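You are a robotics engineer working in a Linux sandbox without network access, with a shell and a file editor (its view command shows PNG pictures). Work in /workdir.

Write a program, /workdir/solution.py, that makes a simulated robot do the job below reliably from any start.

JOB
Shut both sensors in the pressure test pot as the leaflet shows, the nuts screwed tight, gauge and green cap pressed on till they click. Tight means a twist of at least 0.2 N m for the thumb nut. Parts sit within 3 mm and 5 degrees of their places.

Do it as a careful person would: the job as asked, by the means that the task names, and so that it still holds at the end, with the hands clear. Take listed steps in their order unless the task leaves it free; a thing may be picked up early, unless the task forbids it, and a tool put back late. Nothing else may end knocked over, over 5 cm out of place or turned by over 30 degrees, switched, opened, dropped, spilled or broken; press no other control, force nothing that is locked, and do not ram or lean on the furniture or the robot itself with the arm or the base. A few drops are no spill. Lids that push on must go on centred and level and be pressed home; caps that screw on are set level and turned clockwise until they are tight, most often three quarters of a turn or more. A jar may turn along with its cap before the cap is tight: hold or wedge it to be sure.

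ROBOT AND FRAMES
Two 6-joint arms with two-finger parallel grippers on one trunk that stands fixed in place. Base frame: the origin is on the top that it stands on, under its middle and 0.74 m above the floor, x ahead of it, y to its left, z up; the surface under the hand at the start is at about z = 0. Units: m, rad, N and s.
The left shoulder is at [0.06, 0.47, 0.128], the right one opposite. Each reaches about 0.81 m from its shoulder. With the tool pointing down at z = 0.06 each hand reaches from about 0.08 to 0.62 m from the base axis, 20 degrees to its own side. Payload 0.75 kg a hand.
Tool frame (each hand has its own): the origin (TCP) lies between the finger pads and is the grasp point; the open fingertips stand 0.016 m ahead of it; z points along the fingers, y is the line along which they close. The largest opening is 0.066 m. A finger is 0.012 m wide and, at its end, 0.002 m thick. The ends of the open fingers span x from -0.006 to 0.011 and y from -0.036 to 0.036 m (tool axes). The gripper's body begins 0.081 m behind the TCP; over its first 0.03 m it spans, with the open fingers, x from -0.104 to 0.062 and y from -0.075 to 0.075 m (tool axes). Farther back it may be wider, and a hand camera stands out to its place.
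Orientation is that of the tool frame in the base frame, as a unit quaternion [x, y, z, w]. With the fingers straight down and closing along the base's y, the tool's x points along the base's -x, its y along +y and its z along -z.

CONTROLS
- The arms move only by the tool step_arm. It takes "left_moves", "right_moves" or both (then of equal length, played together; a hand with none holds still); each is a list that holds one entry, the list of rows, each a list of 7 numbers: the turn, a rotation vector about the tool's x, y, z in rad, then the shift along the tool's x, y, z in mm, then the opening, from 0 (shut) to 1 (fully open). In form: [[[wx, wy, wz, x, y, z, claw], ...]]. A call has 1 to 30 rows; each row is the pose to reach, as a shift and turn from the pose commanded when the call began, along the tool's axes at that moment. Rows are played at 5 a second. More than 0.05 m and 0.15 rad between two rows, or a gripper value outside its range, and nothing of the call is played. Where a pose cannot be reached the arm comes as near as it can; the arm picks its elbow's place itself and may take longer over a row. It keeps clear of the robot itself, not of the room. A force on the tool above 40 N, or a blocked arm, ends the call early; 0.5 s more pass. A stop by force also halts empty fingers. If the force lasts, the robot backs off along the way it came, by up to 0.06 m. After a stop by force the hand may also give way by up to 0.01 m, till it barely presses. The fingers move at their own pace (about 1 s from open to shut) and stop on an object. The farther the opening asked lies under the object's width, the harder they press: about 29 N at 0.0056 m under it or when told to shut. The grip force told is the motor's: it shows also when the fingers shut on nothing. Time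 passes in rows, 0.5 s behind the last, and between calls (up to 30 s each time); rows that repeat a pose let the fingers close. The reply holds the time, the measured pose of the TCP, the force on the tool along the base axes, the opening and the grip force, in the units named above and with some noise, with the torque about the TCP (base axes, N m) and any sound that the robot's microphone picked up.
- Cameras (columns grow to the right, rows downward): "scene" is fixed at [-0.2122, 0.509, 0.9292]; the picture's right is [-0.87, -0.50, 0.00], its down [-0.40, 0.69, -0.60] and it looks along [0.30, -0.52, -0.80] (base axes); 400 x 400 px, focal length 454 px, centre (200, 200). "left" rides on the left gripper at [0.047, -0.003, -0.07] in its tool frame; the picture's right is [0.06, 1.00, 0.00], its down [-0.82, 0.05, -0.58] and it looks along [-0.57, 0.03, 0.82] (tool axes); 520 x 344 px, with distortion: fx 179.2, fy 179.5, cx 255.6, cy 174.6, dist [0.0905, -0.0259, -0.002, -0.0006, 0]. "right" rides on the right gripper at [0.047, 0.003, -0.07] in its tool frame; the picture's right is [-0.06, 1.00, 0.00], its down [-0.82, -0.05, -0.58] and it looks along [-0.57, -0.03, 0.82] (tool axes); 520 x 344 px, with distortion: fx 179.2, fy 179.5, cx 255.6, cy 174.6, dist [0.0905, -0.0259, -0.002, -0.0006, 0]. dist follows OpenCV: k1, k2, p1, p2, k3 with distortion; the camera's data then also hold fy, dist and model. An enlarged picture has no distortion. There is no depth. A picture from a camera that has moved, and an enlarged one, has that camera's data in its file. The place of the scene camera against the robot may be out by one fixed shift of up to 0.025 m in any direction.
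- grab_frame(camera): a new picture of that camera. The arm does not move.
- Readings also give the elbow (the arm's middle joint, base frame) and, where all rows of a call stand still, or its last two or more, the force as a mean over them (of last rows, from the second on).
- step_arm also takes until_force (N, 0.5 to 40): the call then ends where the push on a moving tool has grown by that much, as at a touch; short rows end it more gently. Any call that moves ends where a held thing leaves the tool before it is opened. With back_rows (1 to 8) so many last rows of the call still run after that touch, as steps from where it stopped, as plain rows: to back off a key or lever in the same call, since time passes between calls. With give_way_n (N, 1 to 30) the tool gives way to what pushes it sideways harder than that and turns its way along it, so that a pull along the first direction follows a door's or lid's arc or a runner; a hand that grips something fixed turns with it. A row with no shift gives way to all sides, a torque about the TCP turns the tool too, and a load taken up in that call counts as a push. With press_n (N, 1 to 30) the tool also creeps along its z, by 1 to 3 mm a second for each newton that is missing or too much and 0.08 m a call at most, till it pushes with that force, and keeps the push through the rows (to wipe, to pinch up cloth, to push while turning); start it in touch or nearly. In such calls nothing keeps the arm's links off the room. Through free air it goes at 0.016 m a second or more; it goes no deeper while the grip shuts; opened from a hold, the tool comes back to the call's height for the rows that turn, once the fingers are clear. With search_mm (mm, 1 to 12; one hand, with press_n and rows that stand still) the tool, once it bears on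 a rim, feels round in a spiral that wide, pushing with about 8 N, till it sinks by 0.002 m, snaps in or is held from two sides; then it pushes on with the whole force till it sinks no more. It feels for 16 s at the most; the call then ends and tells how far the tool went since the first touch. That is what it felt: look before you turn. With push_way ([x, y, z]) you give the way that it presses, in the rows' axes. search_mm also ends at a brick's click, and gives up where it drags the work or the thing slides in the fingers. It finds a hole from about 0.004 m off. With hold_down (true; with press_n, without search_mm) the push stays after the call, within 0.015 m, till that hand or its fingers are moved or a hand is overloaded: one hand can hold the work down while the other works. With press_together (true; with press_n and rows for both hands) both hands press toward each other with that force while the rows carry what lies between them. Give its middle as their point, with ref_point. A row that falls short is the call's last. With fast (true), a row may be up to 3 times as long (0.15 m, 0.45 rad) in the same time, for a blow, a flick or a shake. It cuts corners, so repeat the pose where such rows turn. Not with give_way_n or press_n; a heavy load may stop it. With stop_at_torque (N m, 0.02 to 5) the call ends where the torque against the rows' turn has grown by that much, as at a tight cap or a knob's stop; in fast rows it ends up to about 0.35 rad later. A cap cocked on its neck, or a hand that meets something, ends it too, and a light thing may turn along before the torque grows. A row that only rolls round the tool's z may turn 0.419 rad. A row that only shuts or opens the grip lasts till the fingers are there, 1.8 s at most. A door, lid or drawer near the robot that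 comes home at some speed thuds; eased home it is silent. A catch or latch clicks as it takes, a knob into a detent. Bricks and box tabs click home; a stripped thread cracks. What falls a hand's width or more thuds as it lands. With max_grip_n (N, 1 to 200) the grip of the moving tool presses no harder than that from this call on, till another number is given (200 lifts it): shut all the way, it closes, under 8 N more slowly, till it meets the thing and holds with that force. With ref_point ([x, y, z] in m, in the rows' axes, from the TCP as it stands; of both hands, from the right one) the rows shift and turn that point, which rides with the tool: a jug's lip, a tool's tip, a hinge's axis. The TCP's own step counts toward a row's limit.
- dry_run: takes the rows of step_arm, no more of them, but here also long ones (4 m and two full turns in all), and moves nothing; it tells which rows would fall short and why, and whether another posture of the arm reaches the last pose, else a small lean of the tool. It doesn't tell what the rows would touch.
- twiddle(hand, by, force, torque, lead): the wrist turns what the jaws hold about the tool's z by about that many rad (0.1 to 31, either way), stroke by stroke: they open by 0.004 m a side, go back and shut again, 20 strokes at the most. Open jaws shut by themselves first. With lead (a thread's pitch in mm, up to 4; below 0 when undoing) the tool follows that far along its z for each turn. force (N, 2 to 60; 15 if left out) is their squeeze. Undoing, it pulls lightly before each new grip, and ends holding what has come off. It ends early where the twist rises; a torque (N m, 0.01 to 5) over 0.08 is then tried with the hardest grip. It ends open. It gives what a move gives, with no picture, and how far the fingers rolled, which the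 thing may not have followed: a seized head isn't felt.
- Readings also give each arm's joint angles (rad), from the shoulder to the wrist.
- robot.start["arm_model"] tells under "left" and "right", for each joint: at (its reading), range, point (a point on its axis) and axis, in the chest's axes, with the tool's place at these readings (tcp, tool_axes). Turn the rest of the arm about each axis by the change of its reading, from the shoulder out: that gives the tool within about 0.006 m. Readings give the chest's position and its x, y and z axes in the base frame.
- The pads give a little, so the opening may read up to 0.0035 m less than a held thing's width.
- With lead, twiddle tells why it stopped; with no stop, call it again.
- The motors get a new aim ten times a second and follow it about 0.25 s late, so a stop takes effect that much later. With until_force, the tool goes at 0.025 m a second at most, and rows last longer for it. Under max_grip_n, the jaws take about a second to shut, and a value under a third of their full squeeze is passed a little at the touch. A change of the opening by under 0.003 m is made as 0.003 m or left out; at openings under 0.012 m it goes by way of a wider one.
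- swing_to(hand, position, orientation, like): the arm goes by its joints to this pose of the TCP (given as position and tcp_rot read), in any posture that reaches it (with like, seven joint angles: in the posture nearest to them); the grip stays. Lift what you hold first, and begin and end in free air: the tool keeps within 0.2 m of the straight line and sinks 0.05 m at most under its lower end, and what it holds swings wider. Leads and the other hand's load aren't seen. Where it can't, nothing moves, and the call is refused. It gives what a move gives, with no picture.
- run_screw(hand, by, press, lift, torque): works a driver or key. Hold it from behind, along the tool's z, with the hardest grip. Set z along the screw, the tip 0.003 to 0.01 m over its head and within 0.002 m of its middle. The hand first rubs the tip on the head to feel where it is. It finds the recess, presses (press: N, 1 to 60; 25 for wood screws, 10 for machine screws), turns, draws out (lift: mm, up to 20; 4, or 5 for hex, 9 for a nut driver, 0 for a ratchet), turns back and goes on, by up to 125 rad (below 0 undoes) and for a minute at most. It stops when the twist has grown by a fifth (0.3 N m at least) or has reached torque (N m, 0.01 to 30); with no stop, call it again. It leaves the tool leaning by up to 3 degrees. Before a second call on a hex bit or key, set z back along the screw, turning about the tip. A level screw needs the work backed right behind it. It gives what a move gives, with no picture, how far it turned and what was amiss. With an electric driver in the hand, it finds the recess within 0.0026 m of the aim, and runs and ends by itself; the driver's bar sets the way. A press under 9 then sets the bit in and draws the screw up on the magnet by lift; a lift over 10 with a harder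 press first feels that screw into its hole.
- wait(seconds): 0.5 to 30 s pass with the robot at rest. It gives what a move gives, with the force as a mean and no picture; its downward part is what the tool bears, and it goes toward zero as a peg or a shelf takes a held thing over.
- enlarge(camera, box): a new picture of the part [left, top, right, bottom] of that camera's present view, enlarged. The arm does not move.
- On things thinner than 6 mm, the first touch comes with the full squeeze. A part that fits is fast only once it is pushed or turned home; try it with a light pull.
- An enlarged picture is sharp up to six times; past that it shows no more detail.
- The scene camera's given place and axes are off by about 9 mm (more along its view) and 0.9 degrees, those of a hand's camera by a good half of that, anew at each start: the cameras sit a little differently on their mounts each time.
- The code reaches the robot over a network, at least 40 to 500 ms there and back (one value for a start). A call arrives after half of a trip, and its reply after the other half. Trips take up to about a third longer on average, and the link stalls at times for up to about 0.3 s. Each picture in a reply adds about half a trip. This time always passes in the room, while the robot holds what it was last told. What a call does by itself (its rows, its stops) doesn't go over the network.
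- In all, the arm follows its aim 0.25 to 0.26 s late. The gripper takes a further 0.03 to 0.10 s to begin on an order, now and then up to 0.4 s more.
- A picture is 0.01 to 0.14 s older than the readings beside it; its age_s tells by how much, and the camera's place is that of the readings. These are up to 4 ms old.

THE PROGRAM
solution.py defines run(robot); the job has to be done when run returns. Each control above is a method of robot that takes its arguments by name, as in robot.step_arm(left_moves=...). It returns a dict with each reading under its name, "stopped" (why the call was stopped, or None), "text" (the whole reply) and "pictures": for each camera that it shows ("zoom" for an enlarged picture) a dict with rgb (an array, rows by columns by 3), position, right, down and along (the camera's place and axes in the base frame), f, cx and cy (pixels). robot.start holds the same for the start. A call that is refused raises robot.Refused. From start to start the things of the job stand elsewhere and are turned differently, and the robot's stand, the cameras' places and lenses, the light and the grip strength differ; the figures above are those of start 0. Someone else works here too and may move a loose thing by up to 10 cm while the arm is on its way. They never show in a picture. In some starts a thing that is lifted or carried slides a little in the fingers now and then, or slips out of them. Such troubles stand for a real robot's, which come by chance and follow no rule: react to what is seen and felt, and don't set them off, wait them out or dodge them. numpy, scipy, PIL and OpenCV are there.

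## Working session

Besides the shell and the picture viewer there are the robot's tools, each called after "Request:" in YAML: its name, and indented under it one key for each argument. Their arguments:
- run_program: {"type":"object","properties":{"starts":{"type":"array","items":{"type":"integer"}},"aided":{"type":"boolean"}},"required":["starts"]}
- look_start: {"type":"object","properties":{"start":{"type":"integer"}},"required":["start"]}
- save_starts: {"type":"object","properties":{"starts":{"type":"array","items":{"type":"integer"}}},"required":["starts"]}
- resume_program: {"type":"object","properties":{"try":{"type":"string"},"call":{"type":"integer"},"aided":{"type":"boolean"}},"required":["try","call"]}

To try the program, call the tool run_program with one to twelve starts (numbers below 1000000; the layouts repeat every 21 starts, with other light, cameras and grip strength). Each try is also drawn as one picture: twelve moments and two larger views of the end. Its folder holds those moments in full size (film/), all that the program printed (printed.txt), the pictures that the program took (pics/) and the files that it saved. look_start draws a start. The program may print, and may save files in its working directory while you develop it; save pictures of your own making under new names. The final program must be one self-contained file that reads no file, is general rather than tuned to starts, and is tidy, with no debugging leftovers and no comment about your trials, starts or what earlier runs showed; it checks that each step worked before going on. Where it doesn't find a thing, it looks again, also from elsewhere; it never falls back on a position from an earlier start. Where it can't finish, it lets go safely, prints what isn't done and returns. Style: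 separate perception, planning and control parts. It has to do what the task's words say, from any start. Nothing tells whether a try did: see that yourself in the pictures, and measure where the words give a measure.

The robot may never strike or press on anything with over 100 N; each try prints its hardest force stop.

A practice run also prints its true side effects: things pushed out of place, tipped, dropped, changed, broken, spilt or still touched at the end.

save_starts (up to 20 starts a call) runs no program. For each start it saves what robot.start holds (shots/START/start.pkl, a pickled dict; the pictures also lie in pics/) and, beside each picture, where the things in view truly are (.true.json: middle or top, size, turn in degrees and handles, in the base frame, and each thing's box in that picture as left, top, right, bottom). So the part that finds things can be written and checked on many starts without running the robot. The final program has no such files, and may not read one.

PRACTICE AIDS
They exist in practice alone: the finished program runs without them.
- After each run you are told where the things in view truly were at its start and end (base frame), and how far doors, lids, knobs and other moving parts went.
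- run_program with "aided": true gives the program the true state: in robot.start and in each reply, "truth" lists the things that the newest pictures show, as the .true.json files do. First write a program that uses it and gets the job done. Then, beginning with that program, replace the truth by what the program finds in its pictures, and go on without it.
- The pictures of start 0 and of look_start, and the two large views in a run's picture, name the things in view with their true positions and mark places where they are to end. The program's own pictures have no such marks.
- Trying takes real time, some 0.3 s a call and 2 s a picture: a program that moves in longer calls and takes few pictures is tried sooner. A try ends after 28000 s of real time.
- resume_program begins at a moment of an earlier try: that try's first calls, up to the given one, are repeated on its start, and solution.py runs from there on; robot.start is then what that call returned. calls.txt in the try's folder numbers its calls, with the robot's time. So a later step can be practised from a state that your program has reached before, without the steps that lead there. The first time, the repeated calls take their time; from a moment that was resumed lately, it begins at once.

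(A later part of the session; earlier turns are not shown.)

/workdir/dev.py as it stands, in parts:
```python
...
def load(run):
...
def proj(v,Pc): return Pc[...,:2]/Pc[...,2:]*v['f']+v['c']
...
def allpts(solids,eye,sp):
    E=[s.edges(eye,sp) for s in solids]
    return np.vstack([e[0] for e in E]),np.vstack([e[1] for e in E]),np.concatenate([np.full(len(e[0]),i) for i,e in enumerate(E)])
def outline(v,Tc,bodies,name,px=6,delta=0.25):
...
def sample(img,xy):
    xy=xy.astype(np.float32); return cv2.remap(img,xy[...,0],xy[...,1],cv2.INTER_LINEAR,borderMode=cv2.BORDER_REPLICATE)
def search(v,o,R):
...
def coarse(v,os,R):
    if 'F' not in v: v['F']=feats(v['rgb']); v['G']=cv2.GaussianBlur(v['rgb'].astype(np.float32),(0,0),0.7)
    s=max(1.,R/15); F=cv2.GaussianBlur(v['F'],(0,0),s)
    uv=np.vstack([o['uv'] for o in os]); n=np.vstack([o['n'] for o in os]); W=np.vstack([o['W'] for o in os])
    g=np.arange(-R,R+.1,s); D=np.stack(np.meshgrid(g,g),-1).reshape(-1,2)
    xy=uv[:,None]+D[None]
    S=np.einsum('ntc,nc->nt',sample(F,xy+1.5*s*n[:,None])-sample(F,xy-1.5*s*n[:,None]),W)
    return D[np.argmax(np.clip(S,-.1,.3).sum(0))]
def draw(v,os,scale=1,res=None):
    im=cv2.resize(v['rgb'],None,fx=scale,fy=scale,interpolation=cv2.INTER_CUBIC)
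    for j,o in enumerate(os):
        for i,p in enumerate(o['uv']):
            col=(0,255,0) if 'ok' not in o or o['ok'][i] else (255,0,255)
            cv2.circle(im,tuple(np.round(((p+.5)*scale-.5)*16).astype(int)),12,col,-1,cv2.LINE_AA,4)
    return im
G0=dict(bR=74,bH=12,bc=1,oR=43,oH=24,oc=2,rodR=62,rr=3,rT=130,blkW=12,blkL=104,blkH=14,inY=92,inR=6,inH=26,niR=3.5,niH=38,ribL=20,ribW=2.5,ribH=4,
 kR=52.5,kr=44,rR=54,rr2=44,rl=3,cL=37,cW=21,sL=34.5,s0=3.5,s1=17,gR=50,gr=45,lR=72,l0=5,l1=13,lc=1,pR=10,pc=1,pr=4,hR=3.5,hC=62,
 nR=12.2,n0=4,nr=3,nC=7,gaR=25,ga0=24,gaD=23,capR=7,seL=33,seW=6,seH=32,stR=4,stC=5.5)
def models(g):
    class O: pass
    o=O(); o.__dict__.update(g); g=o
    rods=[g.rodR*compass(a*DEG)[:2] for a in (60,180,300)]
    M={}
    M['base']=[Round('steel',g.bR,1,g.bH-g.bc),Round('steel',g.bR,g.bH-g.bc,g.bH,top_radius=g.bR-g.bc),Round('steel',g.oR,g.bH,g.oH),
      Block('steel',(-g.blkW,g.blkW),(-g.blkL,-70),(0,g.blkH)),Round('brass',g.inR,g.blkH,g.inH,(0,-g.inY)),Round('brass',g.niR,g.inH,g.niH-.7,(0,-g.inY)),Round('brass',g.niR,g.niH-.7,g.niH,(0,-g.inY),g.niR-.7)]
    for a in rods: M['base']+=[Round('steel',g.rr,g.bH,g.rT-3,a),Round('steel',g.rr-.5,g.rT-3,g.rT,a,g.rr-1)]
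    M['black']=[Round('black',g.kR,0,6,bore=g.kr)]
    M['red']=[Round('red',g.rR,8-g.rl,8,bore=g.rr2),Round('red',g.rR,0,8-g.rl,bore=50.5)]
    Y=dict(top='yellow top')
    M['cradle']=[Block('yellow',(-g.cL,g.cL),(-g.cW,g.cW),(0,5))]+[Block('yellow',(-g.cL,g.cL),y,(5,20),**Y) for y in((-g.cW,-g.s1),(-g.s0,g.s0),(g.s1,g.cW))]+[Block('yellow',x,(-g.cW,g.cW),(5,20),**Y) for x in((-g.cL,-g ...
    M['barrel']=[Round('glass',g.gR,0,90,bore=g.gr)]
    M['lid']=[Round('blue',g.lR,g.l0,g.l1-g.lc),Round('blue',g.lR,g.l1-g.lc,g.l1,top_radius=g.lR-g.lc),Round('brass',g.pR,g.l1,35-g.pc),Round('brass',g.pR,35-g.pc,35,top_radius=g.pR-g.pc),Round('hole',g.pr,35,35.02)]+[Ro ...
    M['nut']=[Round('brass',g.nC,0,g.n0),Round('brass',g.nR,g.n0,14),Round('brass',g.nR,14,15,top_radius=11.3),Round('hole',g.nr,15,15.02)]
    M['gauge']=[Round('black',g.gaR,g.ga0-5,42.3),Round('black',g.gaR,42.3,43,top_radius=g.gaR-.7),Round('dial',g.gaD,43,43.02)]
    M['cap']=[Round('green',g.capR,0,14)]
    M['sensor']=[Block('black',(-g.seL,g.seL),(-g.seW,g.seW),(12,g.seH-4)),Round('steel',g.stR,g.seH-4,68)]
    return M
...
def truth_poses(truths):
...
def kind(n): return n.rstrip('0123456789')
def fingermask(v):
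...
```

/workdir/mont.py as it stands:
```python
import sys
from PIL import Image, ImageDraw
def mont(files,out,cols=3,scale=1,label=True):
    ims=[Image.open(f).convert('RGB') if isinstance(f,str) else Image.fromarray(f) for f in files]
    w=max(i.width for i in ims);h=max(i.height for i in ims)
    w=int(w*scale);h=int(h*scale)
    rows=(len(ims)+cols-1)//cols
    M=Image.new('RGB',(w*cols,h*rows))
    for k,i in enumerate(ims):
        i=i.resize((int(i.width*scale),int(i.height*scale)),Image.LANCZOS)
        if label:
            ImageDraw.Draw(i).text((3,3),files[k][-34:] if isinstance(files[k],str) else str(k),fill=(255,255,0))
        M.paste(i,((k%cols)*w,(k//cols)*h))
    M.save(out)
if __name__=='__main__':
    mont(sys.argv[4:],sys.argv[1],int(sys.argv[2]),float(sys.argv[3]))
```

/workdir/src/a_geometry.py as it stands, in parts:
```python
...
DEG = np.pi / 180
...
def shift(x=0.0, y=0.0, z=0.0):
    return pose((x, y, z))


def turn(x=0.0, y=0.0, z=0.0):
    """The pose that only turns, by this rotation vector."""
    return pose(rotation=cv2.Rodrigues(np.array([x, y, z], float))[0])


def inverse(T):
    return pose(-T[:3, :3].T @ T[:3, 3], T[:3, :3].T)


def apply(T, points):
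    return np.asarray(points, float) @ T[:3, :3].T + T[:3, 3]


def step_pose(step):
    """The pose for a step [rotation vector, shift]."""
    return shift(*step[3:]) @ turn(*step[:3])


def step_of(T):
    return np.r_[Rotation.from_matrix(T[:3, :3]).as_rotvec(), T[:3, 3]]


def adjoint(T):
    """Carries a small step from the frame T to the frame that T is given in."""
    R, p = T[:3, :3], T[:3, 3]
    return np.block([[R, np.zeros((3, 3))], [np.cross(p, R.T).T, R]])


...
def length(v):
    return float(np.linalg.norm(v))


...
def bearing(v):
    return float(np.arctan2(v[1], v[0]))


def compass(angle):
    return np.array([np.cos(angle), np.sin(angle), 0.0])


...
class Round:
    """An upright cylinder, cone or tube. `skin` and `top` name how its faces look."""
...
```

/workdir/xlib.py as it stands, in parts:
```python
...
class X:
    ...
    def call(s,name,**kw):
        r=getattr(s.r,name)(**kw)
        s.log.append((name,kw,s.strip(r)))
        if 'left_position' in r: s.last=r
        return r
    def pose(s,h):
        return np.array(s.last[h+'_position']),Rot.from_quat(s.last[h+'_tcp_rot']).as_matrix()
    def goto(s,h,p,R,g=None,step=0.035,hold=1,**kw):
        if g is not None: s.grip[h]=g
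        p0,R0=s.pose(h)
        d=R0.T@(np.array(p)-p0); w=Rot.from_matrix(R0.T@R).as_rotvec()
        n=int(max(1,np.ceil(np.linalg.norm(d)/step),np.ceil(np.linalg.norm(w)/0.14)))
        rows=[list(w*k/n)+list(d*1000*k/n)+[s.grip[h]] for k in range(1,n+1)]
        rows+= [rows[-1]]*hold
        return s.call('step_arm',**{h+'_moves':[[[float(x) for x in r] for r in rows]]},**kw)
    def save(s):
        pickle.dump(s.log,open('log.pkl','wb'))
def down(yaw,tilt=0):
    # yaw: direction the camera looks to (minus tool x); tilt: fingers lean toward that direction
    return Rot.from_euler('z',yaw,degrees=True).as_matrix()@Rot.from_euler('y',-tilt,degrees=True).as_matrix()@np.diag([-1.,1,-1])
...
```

View /workdir/v/a.png

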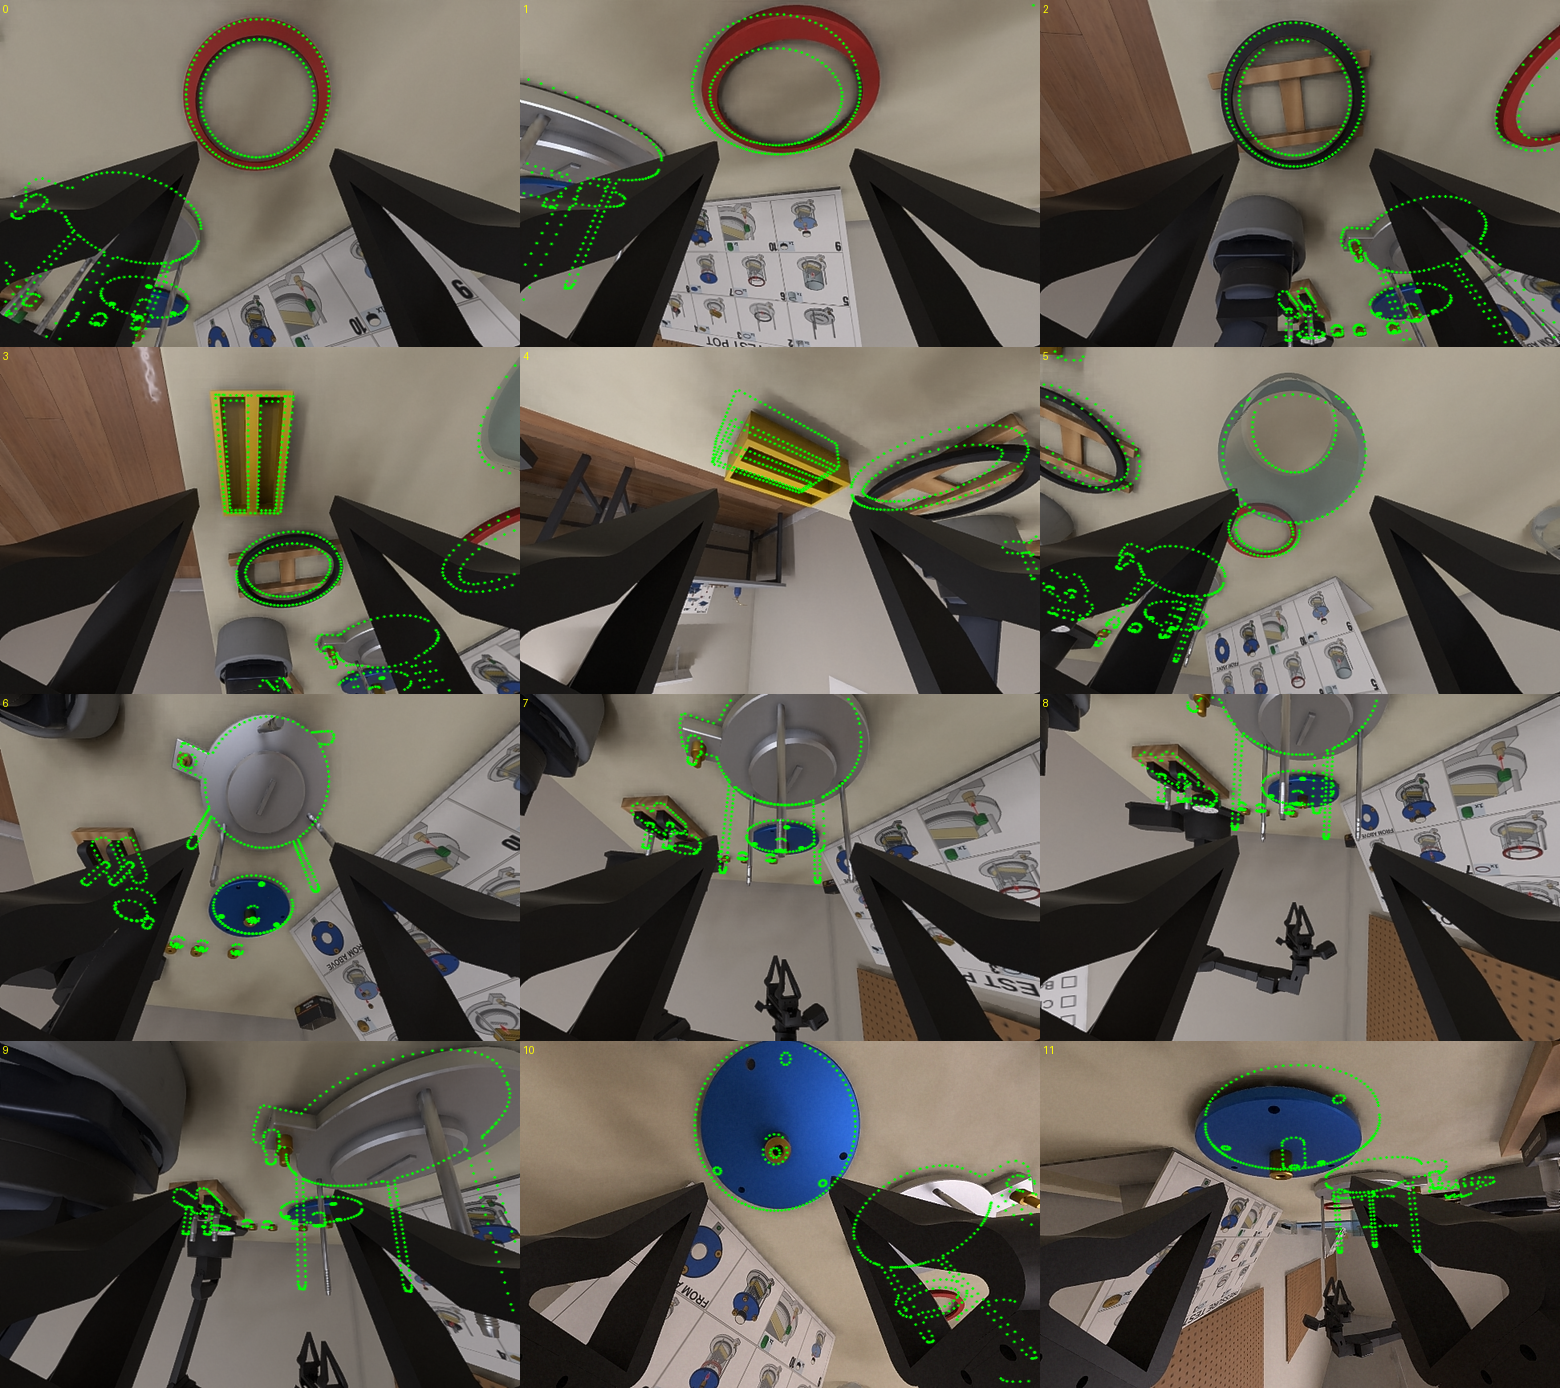

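```bash
cd /workdir; python3 - <<'EOF'
s=open('dev.py').read()
s=s.replace("rods=[g.rodR*compass(a*DEG)[:2] for a in (60,180,300)]","rods=[g.rodR*compass(a*DEG)[:2] for a in (g.a1,g.a2,g.a3)]")
s=s.replace("g.hC*compass(a*DEG)) for a in (60,180,300)]","g.hC*compass(a*DEG)) for a in (g.h1,g.h2,g.h3)]")
s=s.replace("G0=dict(","G0=dict(a1=80,a2=200,a3=320,h1=80,h2=200,h3=320,")
s+='''
def measure(v,Tc,B,R,names=None,px=6):
    if 'mask' not in v: v['mask']=fingermask(v)
    os={}
    for n in (names or B):
        o=outline(v,Tc,B,n,px)
        if o is None: continue
        k=v['mask'][o['uv'][:,1].astype(int),o['uv'][:,0].astype(int)]==0
        if k.sum()<6: continue
        o={a:(b[k] if a not in('eye','sp') else b) for a,b in o.items()}
        o['off'],o['ok']=search(v,o,R); os[n]=o
    return os
def jac(v,A,o):
    # residual rows wrt a step of the point cloud in the camera frame
    Pc=apply(A,o['P']); n=o['n']; z=Pc[:,2:]
    g=np.c_[n*v['f']/z,-(n*Pc[:,:2]).sum(1,keepdims=True)*v['f']/z**2]
    return np.c_[np.cross(Pc,g),g],g
def fitcam(vs,B,sig=(.06,.06,.06,6,6,6),Rs=(12,8,5,3,3,2),first=True):
    # vs: views of one posture; D is the camera correction in the camera frame
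    D=vs[0].get('D',np.eye(4))
    if first:
        v=vs[0]; os=measure(v,v['T']@D,B,3)
        if os:
            d=coarse(v,list(os.values()),25); D=D@turn(d[1]/v['f'],-d[0]/v['f'],0)
    for it,R in enumerate(Rs):
        H=np.diag(1/np.array(sig)**2); b=-H@step_of(D); rows=[]
        for v in (vs if it>=2 or not first else vs[:1]):
            v['os']=measure(v,v['T']@D,B,R*(1 if v is vs[0] else 2))
            for n,o in v['os'].items():
                J,_=jac(v,inverse(v['T']@D)@B[n][0],o); s=1 if v is vs[0] else 2
                rows.append((-J[o['ok']]/s,o['off'][o['ok']]/s))
        if not rows: break
        J=np.vstack([r[0] for r in rows]); r=np.concatenate([r[1] for r in rows]); x=np.zeros(6)
        for k in range(6):
            w=1/(1+((r-J@x)/(R/4))**2)**2/(R/2)**2
            x=np.linalg.solve(H+J.T@(w[:,None]*J),b+J.T@(w*r))
        D=D@step_pose(x)
    for v in vs: v['D']=D
    return D
def groups(V):
    Gs=[]
    for v in V:
        if Gs and Gs[-1][0]['cam']==v['cam'] and (Gs[-1][0]['read'] is v['read'] or v['cam']=='scene'): Gs[-1].append(v)
        else: Gs.append([v])
    return Gs
def ba(Gs,P,g,keys,Rs=(5,4,3,2,2),P0=None,gs=2.,zfree=()):
    P0=P0 or dict(P); g0=dict(g); names=list(P)
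    for R in Rs:
        M=models(g); B={n:(T,M[kind(n)]) for n,T in P.items()}
        Mk=[models({**g,k:g[k]+1e-3}) for k in keys]
        nk=len(keys); N=nk+6*len(names)+6*len(Gs); H=np.zeros((N,N)); b=np.zeros(N)
        for i,k in enumerate(keys): H[i,i]=1/gs**2; b[i]=(g0[k]-g[k])/gs**2
        for i,n in enumerate(names):
            s=np.array([1e-4,1e-4,.01,.4,.4,.02]); sl=slice(nk+6*i,nk+6*i+6)
            if n in zfree: s=np.array([.1,.1,.1,5,5,5])
            H[sl,sl]=np.diag(1/s**2); b[sl]=-step_of(inverse(P0[n])@P[n])/s**2
        Js=[];rs=[]
        for j,vs in enumerate(Gs):
            c=nk+6*len(names)+6*j; s=np.array([.1,.1,.1,15,15,15]); sl=slice(c,c+6)
            H[sl,sl]=np.diag(1/s**2); b[sl]=-step_of(vs[0]['D'])/s**2
            for v in vs:
                zs=max(1,(v['f']/190)**.6) if v['cam']!='scene' else 1
                v['os']=measure(v,v['T']@v['D'],B,R*zs)
                for n,o in v['os'].items():
                    A=inverse(v['T']@v['D'])@P[n]; Jc,gr=jac(v,A,o); J=np.zeros((len(Jc),N))
                    J[:,sl]=-Jc; i=names.index(n); J[:,nk+6*i:nk+6*i+6]=Jc@adjoint(A)
                    for i,Mi in enumerate(Mk):
                        s0=M[kind(n)]; s1=Mi[kind(n)]
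                        if all(all(np.array_equal(x,y) for x,y in zip(a.__dict__.values(),b_.__dict__.values())) for a,b_ in zip(s0,s1)): continue
                        Pk=allpts(s1,o['eye'],o['sp'])[0]
                        if len(Pk)!=len(allpts(s0,o['eye'],o['sp'])[0]): continue
                        J[:,i]=(((Pk[o['idx']]-o['P'])/1e-3@A[:3,:3].T)*gr).sum(1)
                    Js.append(J[o['ok']]/zs); rs.append(o['off'][o['ok']]/zs)
        J=np.vstack(Js); r=np.concatenate(rs); x=np.zeros(N)
        for k in range(6):
            w=1/(1+((r-J@x)/(R/3))**2)**2/.7**2
            Hh=H+J.T@(w[:,None]*J); x=np.linalg.solve(Hh,b+J.T@(w*r))
        print('R',R,'n',len(r),'mad',np.median(np.abs(r-J@x)))
        for i,k in enumerate(keys): g[k]+=x[i]
        for i,n in enumerate(names): P[n]=P[n]@step_pose(x[nk+6*i:nk+6*i+6])
        for j,vs in enumerate(Gs):
            c=nk+6*len(names)+6*j; D=vs[0]['D']@step_pose(x[c:c+6])
            for v in vs: v['D']=D
    sd=np.sqrt(np.diag(np.linalg.inv(Hh)))
    print(' '.join(f'{k}={g[k]:.2f}({sd[i]:.2f})' for i,k in enumerate(keys)))
    return g,P
'''
open('dev.py','w').write(s)
EOF
cat > t4.py <<'EOF'
from dev import *
from mont import mont
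np.seterr(all='ignore')
log,V=load('004_start0')
P=truth_poses([v['truth'] for v in V]); g=dict(G0); M=models(g)
B={n:(T,M[kind(n)]) for n,T in P.items()}
Gs=groups(V)
for vs in Gs: print(step_of(fitcam(vs,B))*[57.3,57.3,57.3,1,1,1])
keys=[k for k in g if k not in('bR','rT','kR','rR','gR','lR','ribL','ribW','ribH','oR','oH','oc')]
g,P=ba(Gs,P,g,keys,(6,5,4,3,3,2))
pickle.dump((g,P,[v['D'] for v in V]),open('ba4.pkl','wb'))
ims=[draw(v,v['os'].values()) for v in V]
mont(ims[::2],'v/a.png',4,0.8); mont(ims[1::2],'v/b.png',4,0.8)
EOF
time python3 t4.py
```

```text
[ 0.65  1.58  1.4  -5.23 -0.92  4.95]
[-0.05 -2.5   2.41 -4.66 -0.25  5.41]
[ 0.34  1.59  1.6  -4.49 -2.43  5.94]
[-0.16  1.21  1.91 -2.98 -2.37  6.42]
[ 2.13 -1.4  -0.47 -4.71 -6.42  0.79]
[ 0.05  1.93  1.69 -4.61 -1.42  4.34]
[-0.14  2.87  0.62 -9.94 -4.91  8.1 ]
[ 0.03 -0.18  1.64 -7.17 -8.08  4.03]
[ 0.66 -1.64  1.11 -2.47 -6.22  5.96]
[ 0.46 -0.52  0.53 -8.27 -4.08  3.53]
[-0.06 -2.72  0.59  3.65  1.64 -1.58]
[ 1.82  2.49 -2.14  5.92 -2.8  -5.87]
[ 1.48 -0.29 -4.6   4.29  4.3  -2.64]
[-1.47  3.64 -1.87  6.63 -1.47 -2.89]
[-0.05 -0.8  -3.5   1.12  2.62  1.63]
[ 2.91  2.5  -0.47  1.3  -0.56 -2.36]
[ 2.68  2.07 -0.75  5.   -2.79 -5.79]
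R 6 n 7023 mad 0.2381288478367648
R 5 n 7064 mad 0.21327502512008456
R 4 n 7074 mad 0.19958649778282833
R 3 n 6856 mad 0.18059821851997662
R 3 n 6745 mad 0.17590387561691853
R 2 n 6751 mad 0.1672300055073101
a1=78.57(0.56) a2=204.30(0.19) a3=313.44(0.45) h1=84.40(0.60) h2=199.43(0.61) h3=325.14(0.54) bH=13.62(0.20) bc=0.19(0.15) rodR=60.37(0.23) rr=3.05(0.06) blkW=13.40(0.12) blkL=103.57(0.14) blkH=14.35(0.14) inY=91.24(0.11) inR=6.46(0.05) inH=24.18(0.18) niR=3.68(0.06) niH=35.22(0.15) kr=45.53(0.04) rr2=45.38(0.04) rl=2.26(0.15) cL=37.09(0.09) cW=20.99(0.06) sL=34.57(0.08) s0=3.60(0.03) s1=16.52(0.05) gr=45.27(0.08) l0=6.04(0.12) l1=13.26(0.12) lc=1.09(0.15) pR=10.85(0.06) pc=-0.00(0.14) pr=4.26(0.11) hR=0.03(0.15) hC=71.14(0.21) nR=12.37(0.05) n0=5.08(0.10) nr=3.29(0.04) nC=7.47(0.11) gaR=24.89(0.07) ga0=23.82(0.21) gaD=22.86(0.06) capR=5.44(1.06) seL=32.45(0.10) seW=6.25(0.04) seH=33.73(0.12) stR=4.10(0.04) stC=5.50(2.00)
real	0m29.407s
user	0m30.074s
sys	0m0.399s
```

View /workdir/v/b.png

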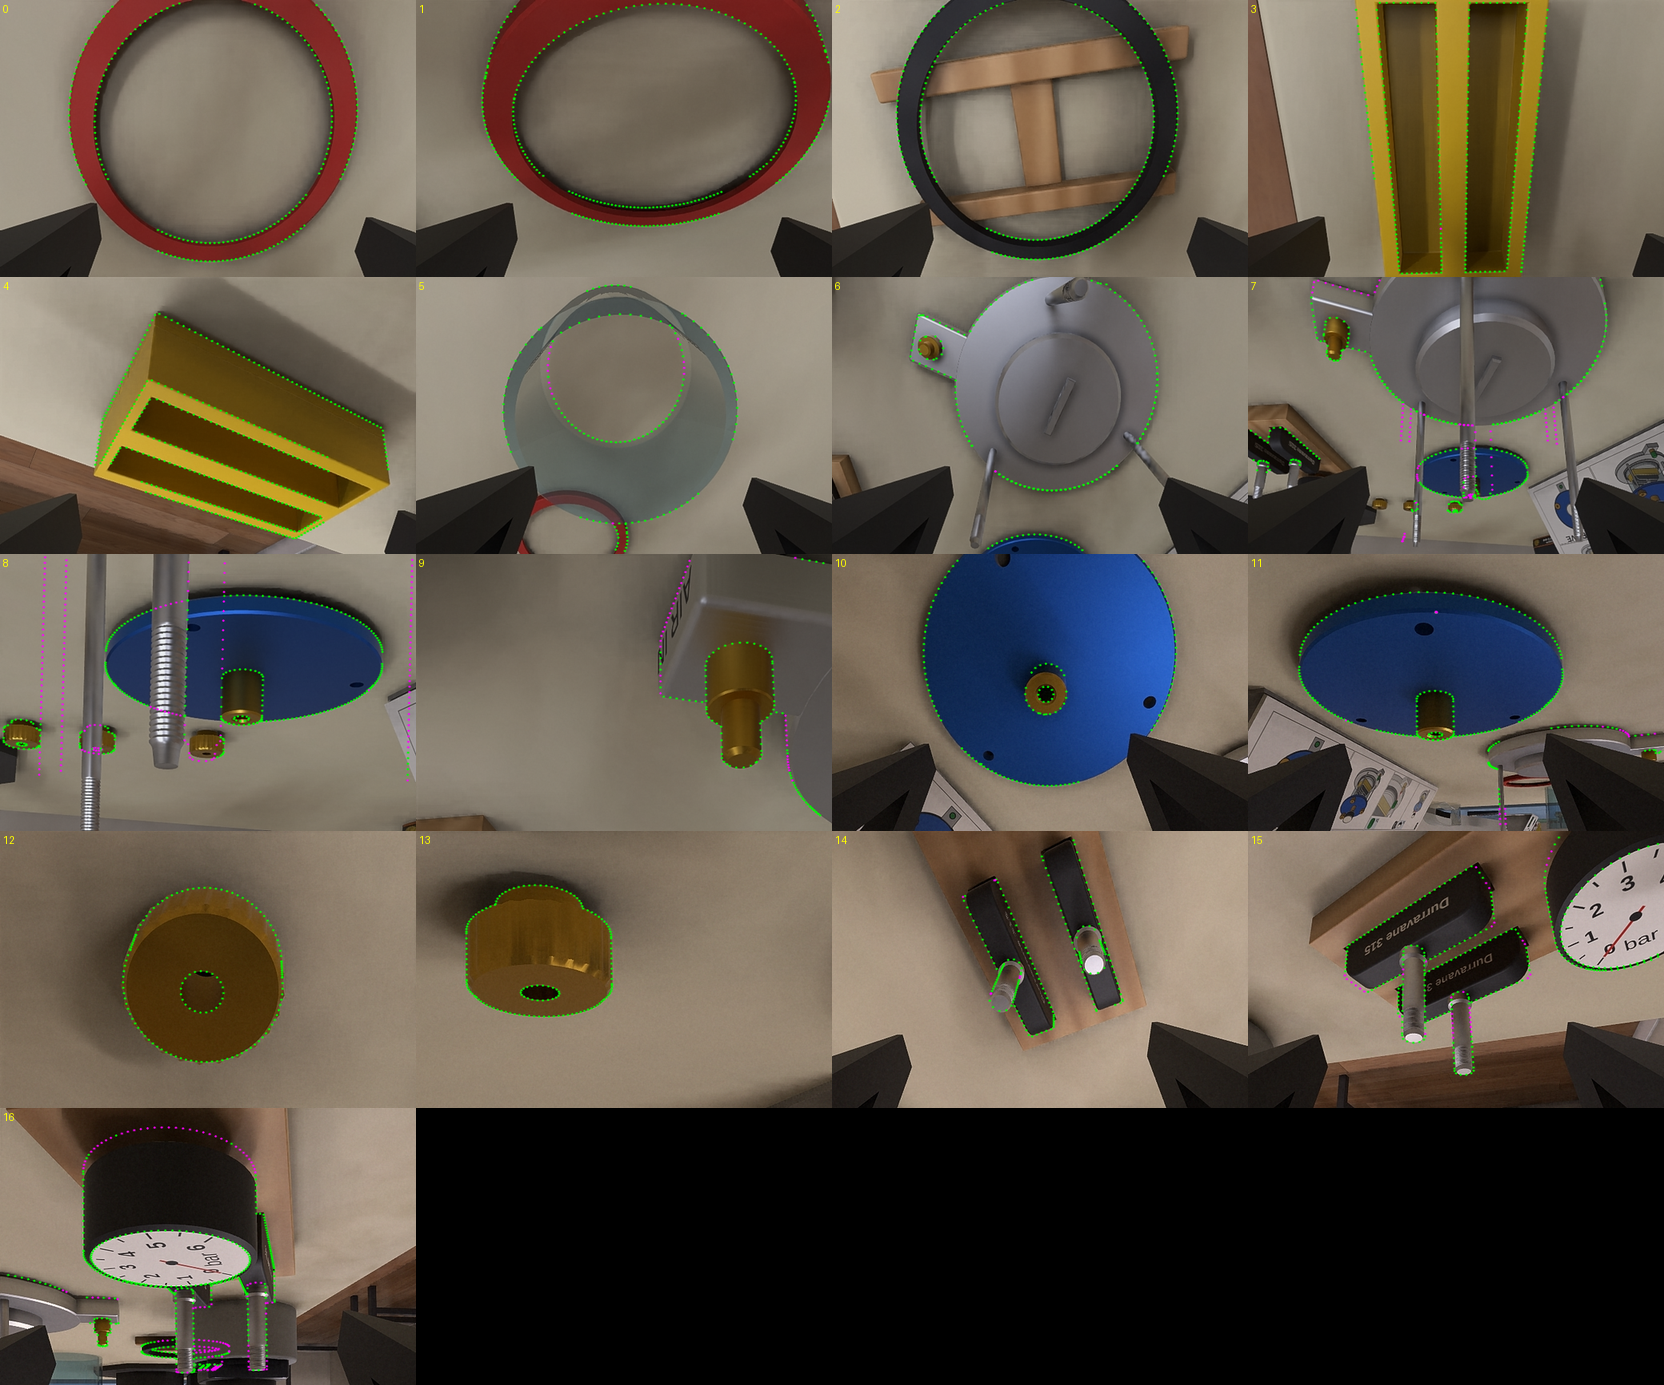

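```bash
cd /workdir; cat >> dev.py <<'EOF'
def rectify(v,T,half=80,ppm=4):
    a=np.arange(-half,half,1/ppm); X,Y=np.meshgrid(a,-a)
    Pc=apply(inverse(v['T']@v['D'])@T,np.dstack([X,Y,0*X]))
    im=sample(v['rgb'],proj(v,Pc)).copy(); c=half*ppm
    return im,c
EOF
cat > t5.py <<'EOF'
from dev import *
from mont import mont
log,V=load('004_start0')
g,P,D=pickle.load(open('ba4.pkl','rb'))
for v,d in zip(V,D): v['D']=d
def bp(v,T,uv):
    A=inverse(T)@v['T']@v['D']; d=A[:3,:3]@np.r_[(np.array(uv)-v['c'])/v['f'],1]; p=A[:3,3]-A[2,3]/d[2]*d
    return p[:2],length(p),np.degrees(bearing(p))%360
for uv in [(213,4),(397,186),(196,253)]: print('lid',bp(V[21],P['lid0']@shift(z=13),uv))
for uv in [(220,94),(141,208),(333,205)]: print('lid',bp(V[23],P['lid0']@shift(z=13),uv))
ims=[]
for v,T in((V[13],P['base0']@shift(z=14)),(V[13],P['base0']@shift(z=26)),(V[15],P['base0']@shift(z=14)),(V[15],P['base0']@shift(z=26))):
    im,c=rectify(v,T)
    for r in (20,40,45,62): cv2.circle(im,(c,c),r*4,(0,255,0),1,cv2.LINE_AA)
    for a in range(0,360,30): cv2.line(im,(c+int(280*np.cos(a*DEG)),c-int(280*np.sin(a*DEG))),(c+int(320*np.cos(a*DEG)),c-int(320*np.sin(a*DEG))),(0,255,0),1,cv2.LINE_AA)
    ims.append(im)
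mont(ims,'v/a.png',2,1)
EOF
time python3 t5.py
```

```text
lid (array([ 50.67, -35.42]), 61.8182160890899, np.float64(325.04624746795594))
lid (array([-56.84, -25.96]), 62.48346058984148, np.float64(204.54393177684778))
lid (array([ 4.77, 62.21]), 62.39164733784928, np.float64(85.61171234206368))
lid (array([ 53.08, -31.29]), 61.61340844747377, np.float64(329.4800856414759))
lid (array([ 0.03, 62.83]), 62.82679330111092, np.float64(89.97349786069078))
lid (array([-55.95, -29.97]), 63.474789755607496, np.float64(208.17930546715232))
real	0m1.058s
user	0m1.122s
sys	0m0.117s
```

View /workdir/v/a.png

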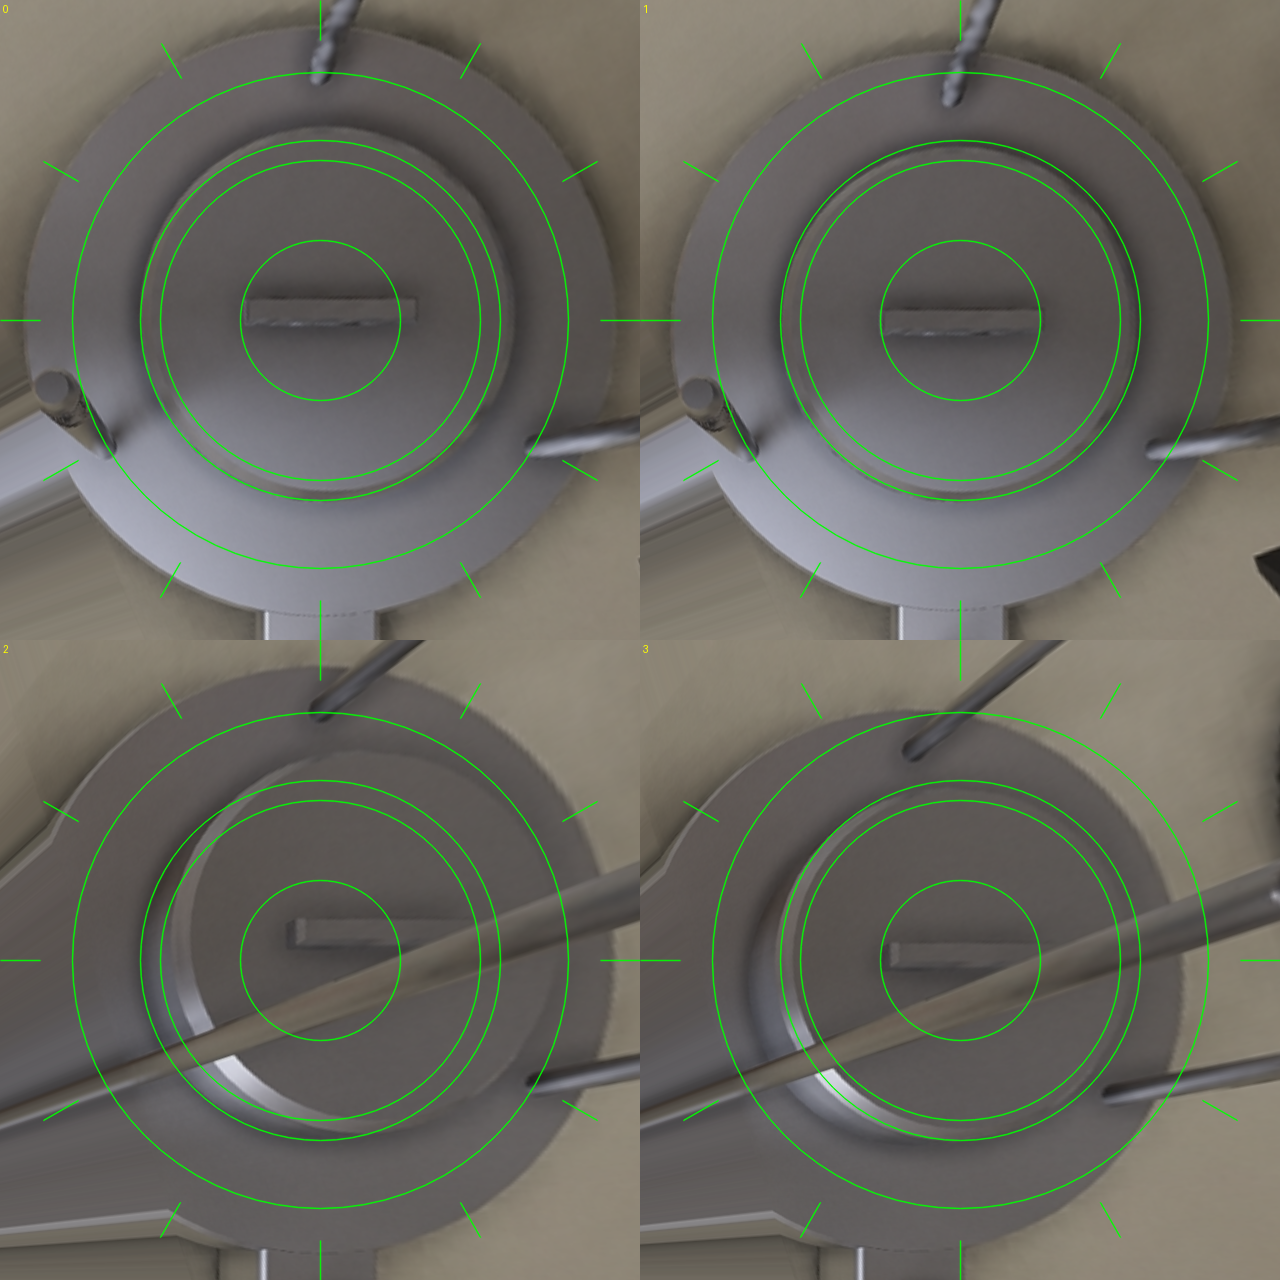

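```bash
cd /workdir; cat > e3.py <<'EOF'
def run(robot):
    x=X(robot); rng=np.random.default_rng(int(robot.start['right_position'][0]*1e4))
    T={t['name']:np.array(t['centre']) for t in robot.start['truth']}
    def shot(h):
        x.call('wait',seconds=0.5)
        x.call('enlarge',camera=h,box=[0,0,520,344])
    def rel(h,d,w=(0,0,0),n=1):
        p0,R0=x.pose(h); d=R0.T@np.array(d,float); w=R0.T@np.array(w,float)
        rows=[[float(a) for a in list(w*k/n)+list(d*k/n)+[x.grip[h]]] for k in range(1,n+1)]
        return x.call('step_arm',**{h+'_moves':[rows]})
    base=T['test pot base']
    if abs(x.pose('left')[0][1])<0.2: x.goto('left',[0.3,0.35,0.25],down(0))
    for h,s in(('left',1),('right',-1)):
        sh=np.array([0.06,0.47*s]); az=lambda p: np.degrees(np.arctan2(p[1]-sh[1],p[0]-sh[0]))
        p=np.array([0.25,0.25*s,0.22]); x.goto(h,p,down(az(p)))
        for g in (1,0.5,0.1,1):
            x.goto(h,p,down(az(p)),g=g,hold=6)
            if g<1 or not hasattr(x,h):
                x.call('enlarge',camera=h,box=[130,100,390,273]); setattr(x,h,1)
        low=[T[k] for k in('upper seal','lower seal','pot lid') if k in T and T[k][1]*s>0]
        for i in range(22):
            if i<16:
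                p=np.array([rng.uniform(.14,.27),s*rng.uniform(0.0,.25),rng.uniform(.17,.23)]) if i%2 else base+[rng.uniform(-.03,.03),s*rng.uniform(0.03,.08),rng.uniform(.11,.14)]
                x.goto(h,p,down(az(p)+rng.uniform(-70,70),rng.uniform(-3,12)))
            else:
                c=low[i%len(low)]; yaw=az(c)+rng.uniform(-70,70)
                p=np.array([c[0]+.01*np.cos(np.radians(yaw)),c[1]+.01*np.sin(np.radians(yaw)),rng.uniform(.075,.1)])
                x.goto(h,[p[0],p[1],.17],down(yaw)); x.goto(h,p,down(yaw))
            shot(h)
            if i>=16: rel(h,[0,0,90],n=3)
        p=base+[0,s*0.04,0.11]; x.goto(h,p,down(az(p))); shot(h)
        for d in ([3,0,0],[3,0,0],[-3,0,0],[-3,0,0],[0,3,0],[0,3,0],[0,-3,0],[0,-3,0],[0,0,10],[0,0,-10]):
            rel(h,d); shot(h)
        for w in ([.05,0,0],[-.05,0,0],[0,.05,0],[0,-.05,0],[0,0,.1],[0,0,-.1]):
            rel(h,[0,0,0],w); shot(h)
        x.goto(h,[0.3,0.35*s,0.25],down(0))
    x.save()
EOF
cat xlib.py e3.py > solution.py
```

```text
(no output)
```

Request:
run_program:
  starts: [0,1]
  aided: true

```text
start 0: the program ran to its end; ended at 355 s after 276 calls; force stops 0; side effects: none; picture: runs/005_start0/film.png
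truly, at the start (base frame, m): test pot base middle [0.195, -0.022, 0.065], turned -90.0 degrees; lower seal middle [0.031, 0.144, 0.012], turned -80.0 degrees; sensor cradle middle [-0.01, 0.258, 0.01], turned -88.0 degrees; finished sensor middle [0.041, -0.19, 0.038], turned -68.0 degrees; finished sensor middle [0.072, -0.177, 0.038], turned -68.0 degrees; clear barrel middle [0.189, 0.306, 0.045], turned -89.0 degrees; upper seal middle [0.254, 0.171, 0.004], turned -85.0 degrees; pot lid middle [0.273, -0.213, 0.018], turned -80.0 degrees; thumb nut middle [0.216, -0.366, 0.008], turned -96.0 degrees; thumb nut middle [0.164, -0.373, 0.008], turned -81.0 degrees; thumb nut middle [0.292, -0.349, 0.008], turned -85.0 degrees; pressure gauge middle [0.085, -0.254, 0.027], turned -68.0 degrees; safety goggles middle [0.6, 0.54, 0.037], turned -76.0 degrees; sensor holder middle [0.068, -0.212, 0.008], turned -68.0 degrees; leaflet middle [0.499, -0.048, 0.133], turned -98.0 degrees
truly, at the end (base frame, m): test pot base middle [0.195, -0.022, 0.065], turned -90.0 degrees; lower seal middle [0.031, 0.144, 0.012], turned -80.0 degrees; sensor cradle middle [-0.01, 0.258, 0.01], turned -88.0 degrees; finished sensor middle [0.041, -0.19, 0.038], turned -68.0 degrees; finished sensor middle [0.072, -0.177, 0.038], turned -68.0 degrees; clear barrel middle [0.189, 0.306, 0.045], turned -89.0 degrees; upper seal middle [0.254, 0.171, 0.004], turned -85.0 degrees; pot lid middle [0.273, -0.213, 0.018], turned -80.0 degrees; thumb nut middle [0.216, -0.366, 0.008], turned -96.0 degrees; thumb nut middle [0.164, -0.373, 0.008], turned -81.0 degrees; thumb nut middle [0.292, -0.349, 0.008], turned -85.0 degrees; pressure gauge middle [0.085, -0.254, 0.027], turned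 -68.0 degrees; sensor holder middle [0.068, -0.212, 0.008], turned -68.0 degrees; safety goggles middle [0.6, 0.54, 0.037], turned -76.0 degrees; leaflet middle [0.499, -0.048, 0.133], turned -98.0 degrees; seal rest middle [0.031, 0.144, 0.005], turned -80.0 degrees

start 1: the program ran to its end; ended at 278 s after 277 calls; force stops 0; side effects: none; picture: runs/005_start1/film.png
truly, at the start (base frame, m): test pot base middle [0.245, 0.006, 0.065], turned -83.0 degrees; lower seal middle [0.053, 0.201, 0.012], turned -75.0 degrees; sensor cradle middle [0.075, 0.338, 0.01], turned -101.0 degrees; finished sensor middle [0.042, -0.1, 0.038], turned -93.0 degrees; finished sensor middle [0.076, -0.101, 0.038], turned -93.0 degrees; clear barrel middle [0.21, 0.342, 0.045], turned -108.0 degrees; upper seal middle [0.263, 0.182, 0.004], turned -71.0 degrees; pot lid middle [0.204, -0.187, 0.018], turned -97.0 degrees; thumb nut middle [0.137, -0.305, 0.008], turned -90.0 degrees; thumb nut middle [0.318, -0.346, 0.008], turned -89.0 degrees; thumb nut middle [0.362, -0.225, 0.008], turned -57.0 degrees; pressure gauge middle [0.056, -0.177, 0.027], turned -93.0 degrees; inlet cap middle [0.19, -0.373, 0.007], turned -116.0 degrees; leaflet middle [0.524, 0.061, 0.133], turned -105.0 degrees; sensor holder middle [0.058, -0.131, 0.008], turned -93.0 degrees; seal rest middle [0.053, 0.201, 0.005], turned -75.0 degrees
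truly, at the end (base frame, m): test pot base middle [0.245, 0.006, 0.065], turned -83.0 degrees; lower seal middle [0.053, 0.201, 0.012], turned -75.0 degrees; sensor cradle middle [0.075, 0.338, 0.01], turned -101.0 degrees; finished sensor middle [0.042, -0.1, 0.038], turned -93.0 degrees; finished sensor middle [0.076, -0.101, 0.038], turned -93.0 degrees; clear barrel middle [0.21, 0.342, 0.045], turned -108.0 degrees; upper seal middle [0.263, 0.182, 0.004], turned -71.0 degrees; pot lid middle [0.204, -0.187, 0.018], turned -97.0 degrees; thumb nut middle [0.137, -0.305, 0.008], turned -90.0 degrees; thumb nut middle [0.318, -0.346, 0.008], turned -89.0 degrees; thumb nut middle [0.362, -0.225, 0.008], turned -57.0 degrees; pressure gauge middle [0.056, -0.177, 0.027], turned -93.0 degrees; inlet cap middle [0.19, -0.373, 0.007], turned -116.0 degrees; seal rest middle [0.053, 0.201, 0.005], turned -75.0 degrees; safety goggles middle [0.6, 0.54, 0.037], turned -76.0 degrees; leaflet middle [0.524, 0.061, 0.133], turned -105.0 degrees
```

```bash
cd /workdir; python3 - <<'EOF'
s=open('dev.py').read()
s=s.replace("def models(g):","""G0.update(a1=90,a2=210,a3=330,h1=90,h2=210,h3=330,bH=14,bc=.6,oR=44.5,oH=26,blkW=13.4,blkL=104,blkH=14,inY=91.3,inR=6.5,inH=24,niR=3.7,niH=35.2,kr=45.5,rr2=45.4,rl=2.3,sL=34.5,s0=3.6,s1=16.5,gr=45.3,l0=6,l1=13.2,pR=10.9,pc=.3,pr=4.2,nR=12.37,n0=5,nr=3.3,nC=7.5,seL=32.5,seW=6.2,seH=33.7,stR=4.1)
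def models(g):""")
s=s.replace("Round('steel',g.oR,g.bH,g.oH),","Round('steel',g.oR,g.bH,g.oH-g.oc),Round('steel',g.oR,g.oH-g.oc,g.oH,top_radius=g.oR-g.oc),")
open('dev.py','w').write(s)
EOF
cat > t6.py <<'EOF'
from dev import *
from mont import mont
import sys
np.seterr(all='ignore')
run=sys.argv[1]
log,V=load(run)
V=[v for v in V if v['f']<200]
P=truth_poses([v['truth'] for v in V]); g=dict(G0); M=models(g)
B={n:(T,M[kind(n)]) for n,T in P.items()}
Gs=groups(V)
for vs in Gs: fitcam(vs,B,Rs=(12,8,5,3))
keys=['rodR','rr','inY','hR','hC','l1','l0','bH','capR']
g,P2=ba(Gs,dict(P),g,keys,(3,2,2))
for n in P: print(n,step_of(inverse(P[n])@P2[n])*[57.3,57.3,57.3,1,1,1])
out=[dict(cam=v['cam'],T=v['T'],D=v['D'],q=v['q'],tool=v['tool'],read={k:x for k,x in v['read'].items() if k not in('pictures','truth')},n=sum(o['ok'].sum() for o in v['os'].values()),fr=np.mean(np.concatenate([o['ok']&(np.abs(o['off'])<1) for o in v['os'].values()]))) for v in V]
pickle.dump((out,log[0][2]['arm_model']),open(f'kin_{run}.pkl','wb'))
ims=[draw(v,v['os'].values()) for v in V]
mont(ims[::7],f'v/a_{run}.png',3,1)
EOF
python3 t6.py 005_start0 > o0.txt & python3 t6.py 005_start1 > o1.txt; wait; cat o0.txt o1.txt
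```

```text
R 3 n 17407 mad 0.1995806541753533
R 2 n 17183 mad 0.18483792956639744
R 2 n 17187 mad 0.18267739512456038
rodR=62.07(0.05) rr=2.83(0.03) inY=91.78(0.05) hR=3.38(0.03) hC=62.22(0.05) l1=13.24(0.08) l0=6.12(0.14) bH=14.04(0.07) capR=5.77(0.28)
base0 [ 0.   -0.   -0.08 -0.34  0.48  0.  ]
black0 [ 0.   -0.   -0.   -1.01 -0.34 -0.  ]
cradle0 [ 0.   -0.    0.11 -1.42 -0.74  0.  ]
sensor0 [-0.    0.    0.23  0.12 -0.63  0.  ]
sensor1 [-0.    0.    0.24  0.48 -0.19  0.  ]
barrel0 [-0.    0.    0.   -1.31  0.43  0.01]
red0 [-0.   -0.    0.   -1.36  0.44 -0.01]
lid0 [ 0.    0.    0.22  0.55  0.18 -0.02]
nut0 [-0.    0.    0.    1.15  0.27  0.  ]
nut1 [ 0.    0.   -0.    0.47 -0.02  0.  ]
nut2 [ 0.    0.   -0.    1.36  0.41  0.  ]
gauge0 [-0.    0.    0.    0.75 -0.2   0.  ]
cap0 [ 0.    0.    0.    0.12 -0.29  0.  ]
R 3 n 16155 mad 0.2435442212308985
R 2 n 16013 mad 0.22783440258805857
R 2 n 16024 mad 0.22593840604611143
rodR=62.02(0.06) rr=2.68(0.03) inY=91.72(0.06) hR=3.25(0.04) hC=62.19(0.06) l1=13.31(0.08) l0=6.09(0.24) bH=13.91(0.07) capR=5.86(0.36)
base0 [ 0.   -0.   -0.43  0.59  0.29  0.  ]
black0 [ 0.   -0.   -0.   -1.14 -0.7   0.  ]
cradle0 [ 0.   -0.   -0.12 -1.26 -0.68  0.  ]
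sensor0 [-0.    0.    0.43  0.25 -0.15 -0.  ]
sensor1 [-0.   0.   0.5  0.7  0.1 -0. ]
barrel0 [-0.   -0.   -0.   -1.65  0.09  0.01]
red0 [-0.   -0.   -0.   -0.43  0.52 -0.01]
lid0 [-0.    0.   -0.39  0.66 -0.14 -0.01]
nut0 [-0.    0.   -0.    0.67  0.17  0.  ]
nut1 [-0.   -0.   -0.    0.4   0.22  0.  ]
nut2 [-0.    0.   -0.    0.72 -0.05 -0.  ]
gauge0 [-0.   -0.   -0.    0.33 -0.26 -0.  ]
cap0 [-0.    0.   -0.    0.13  0.16  0.  ]
```

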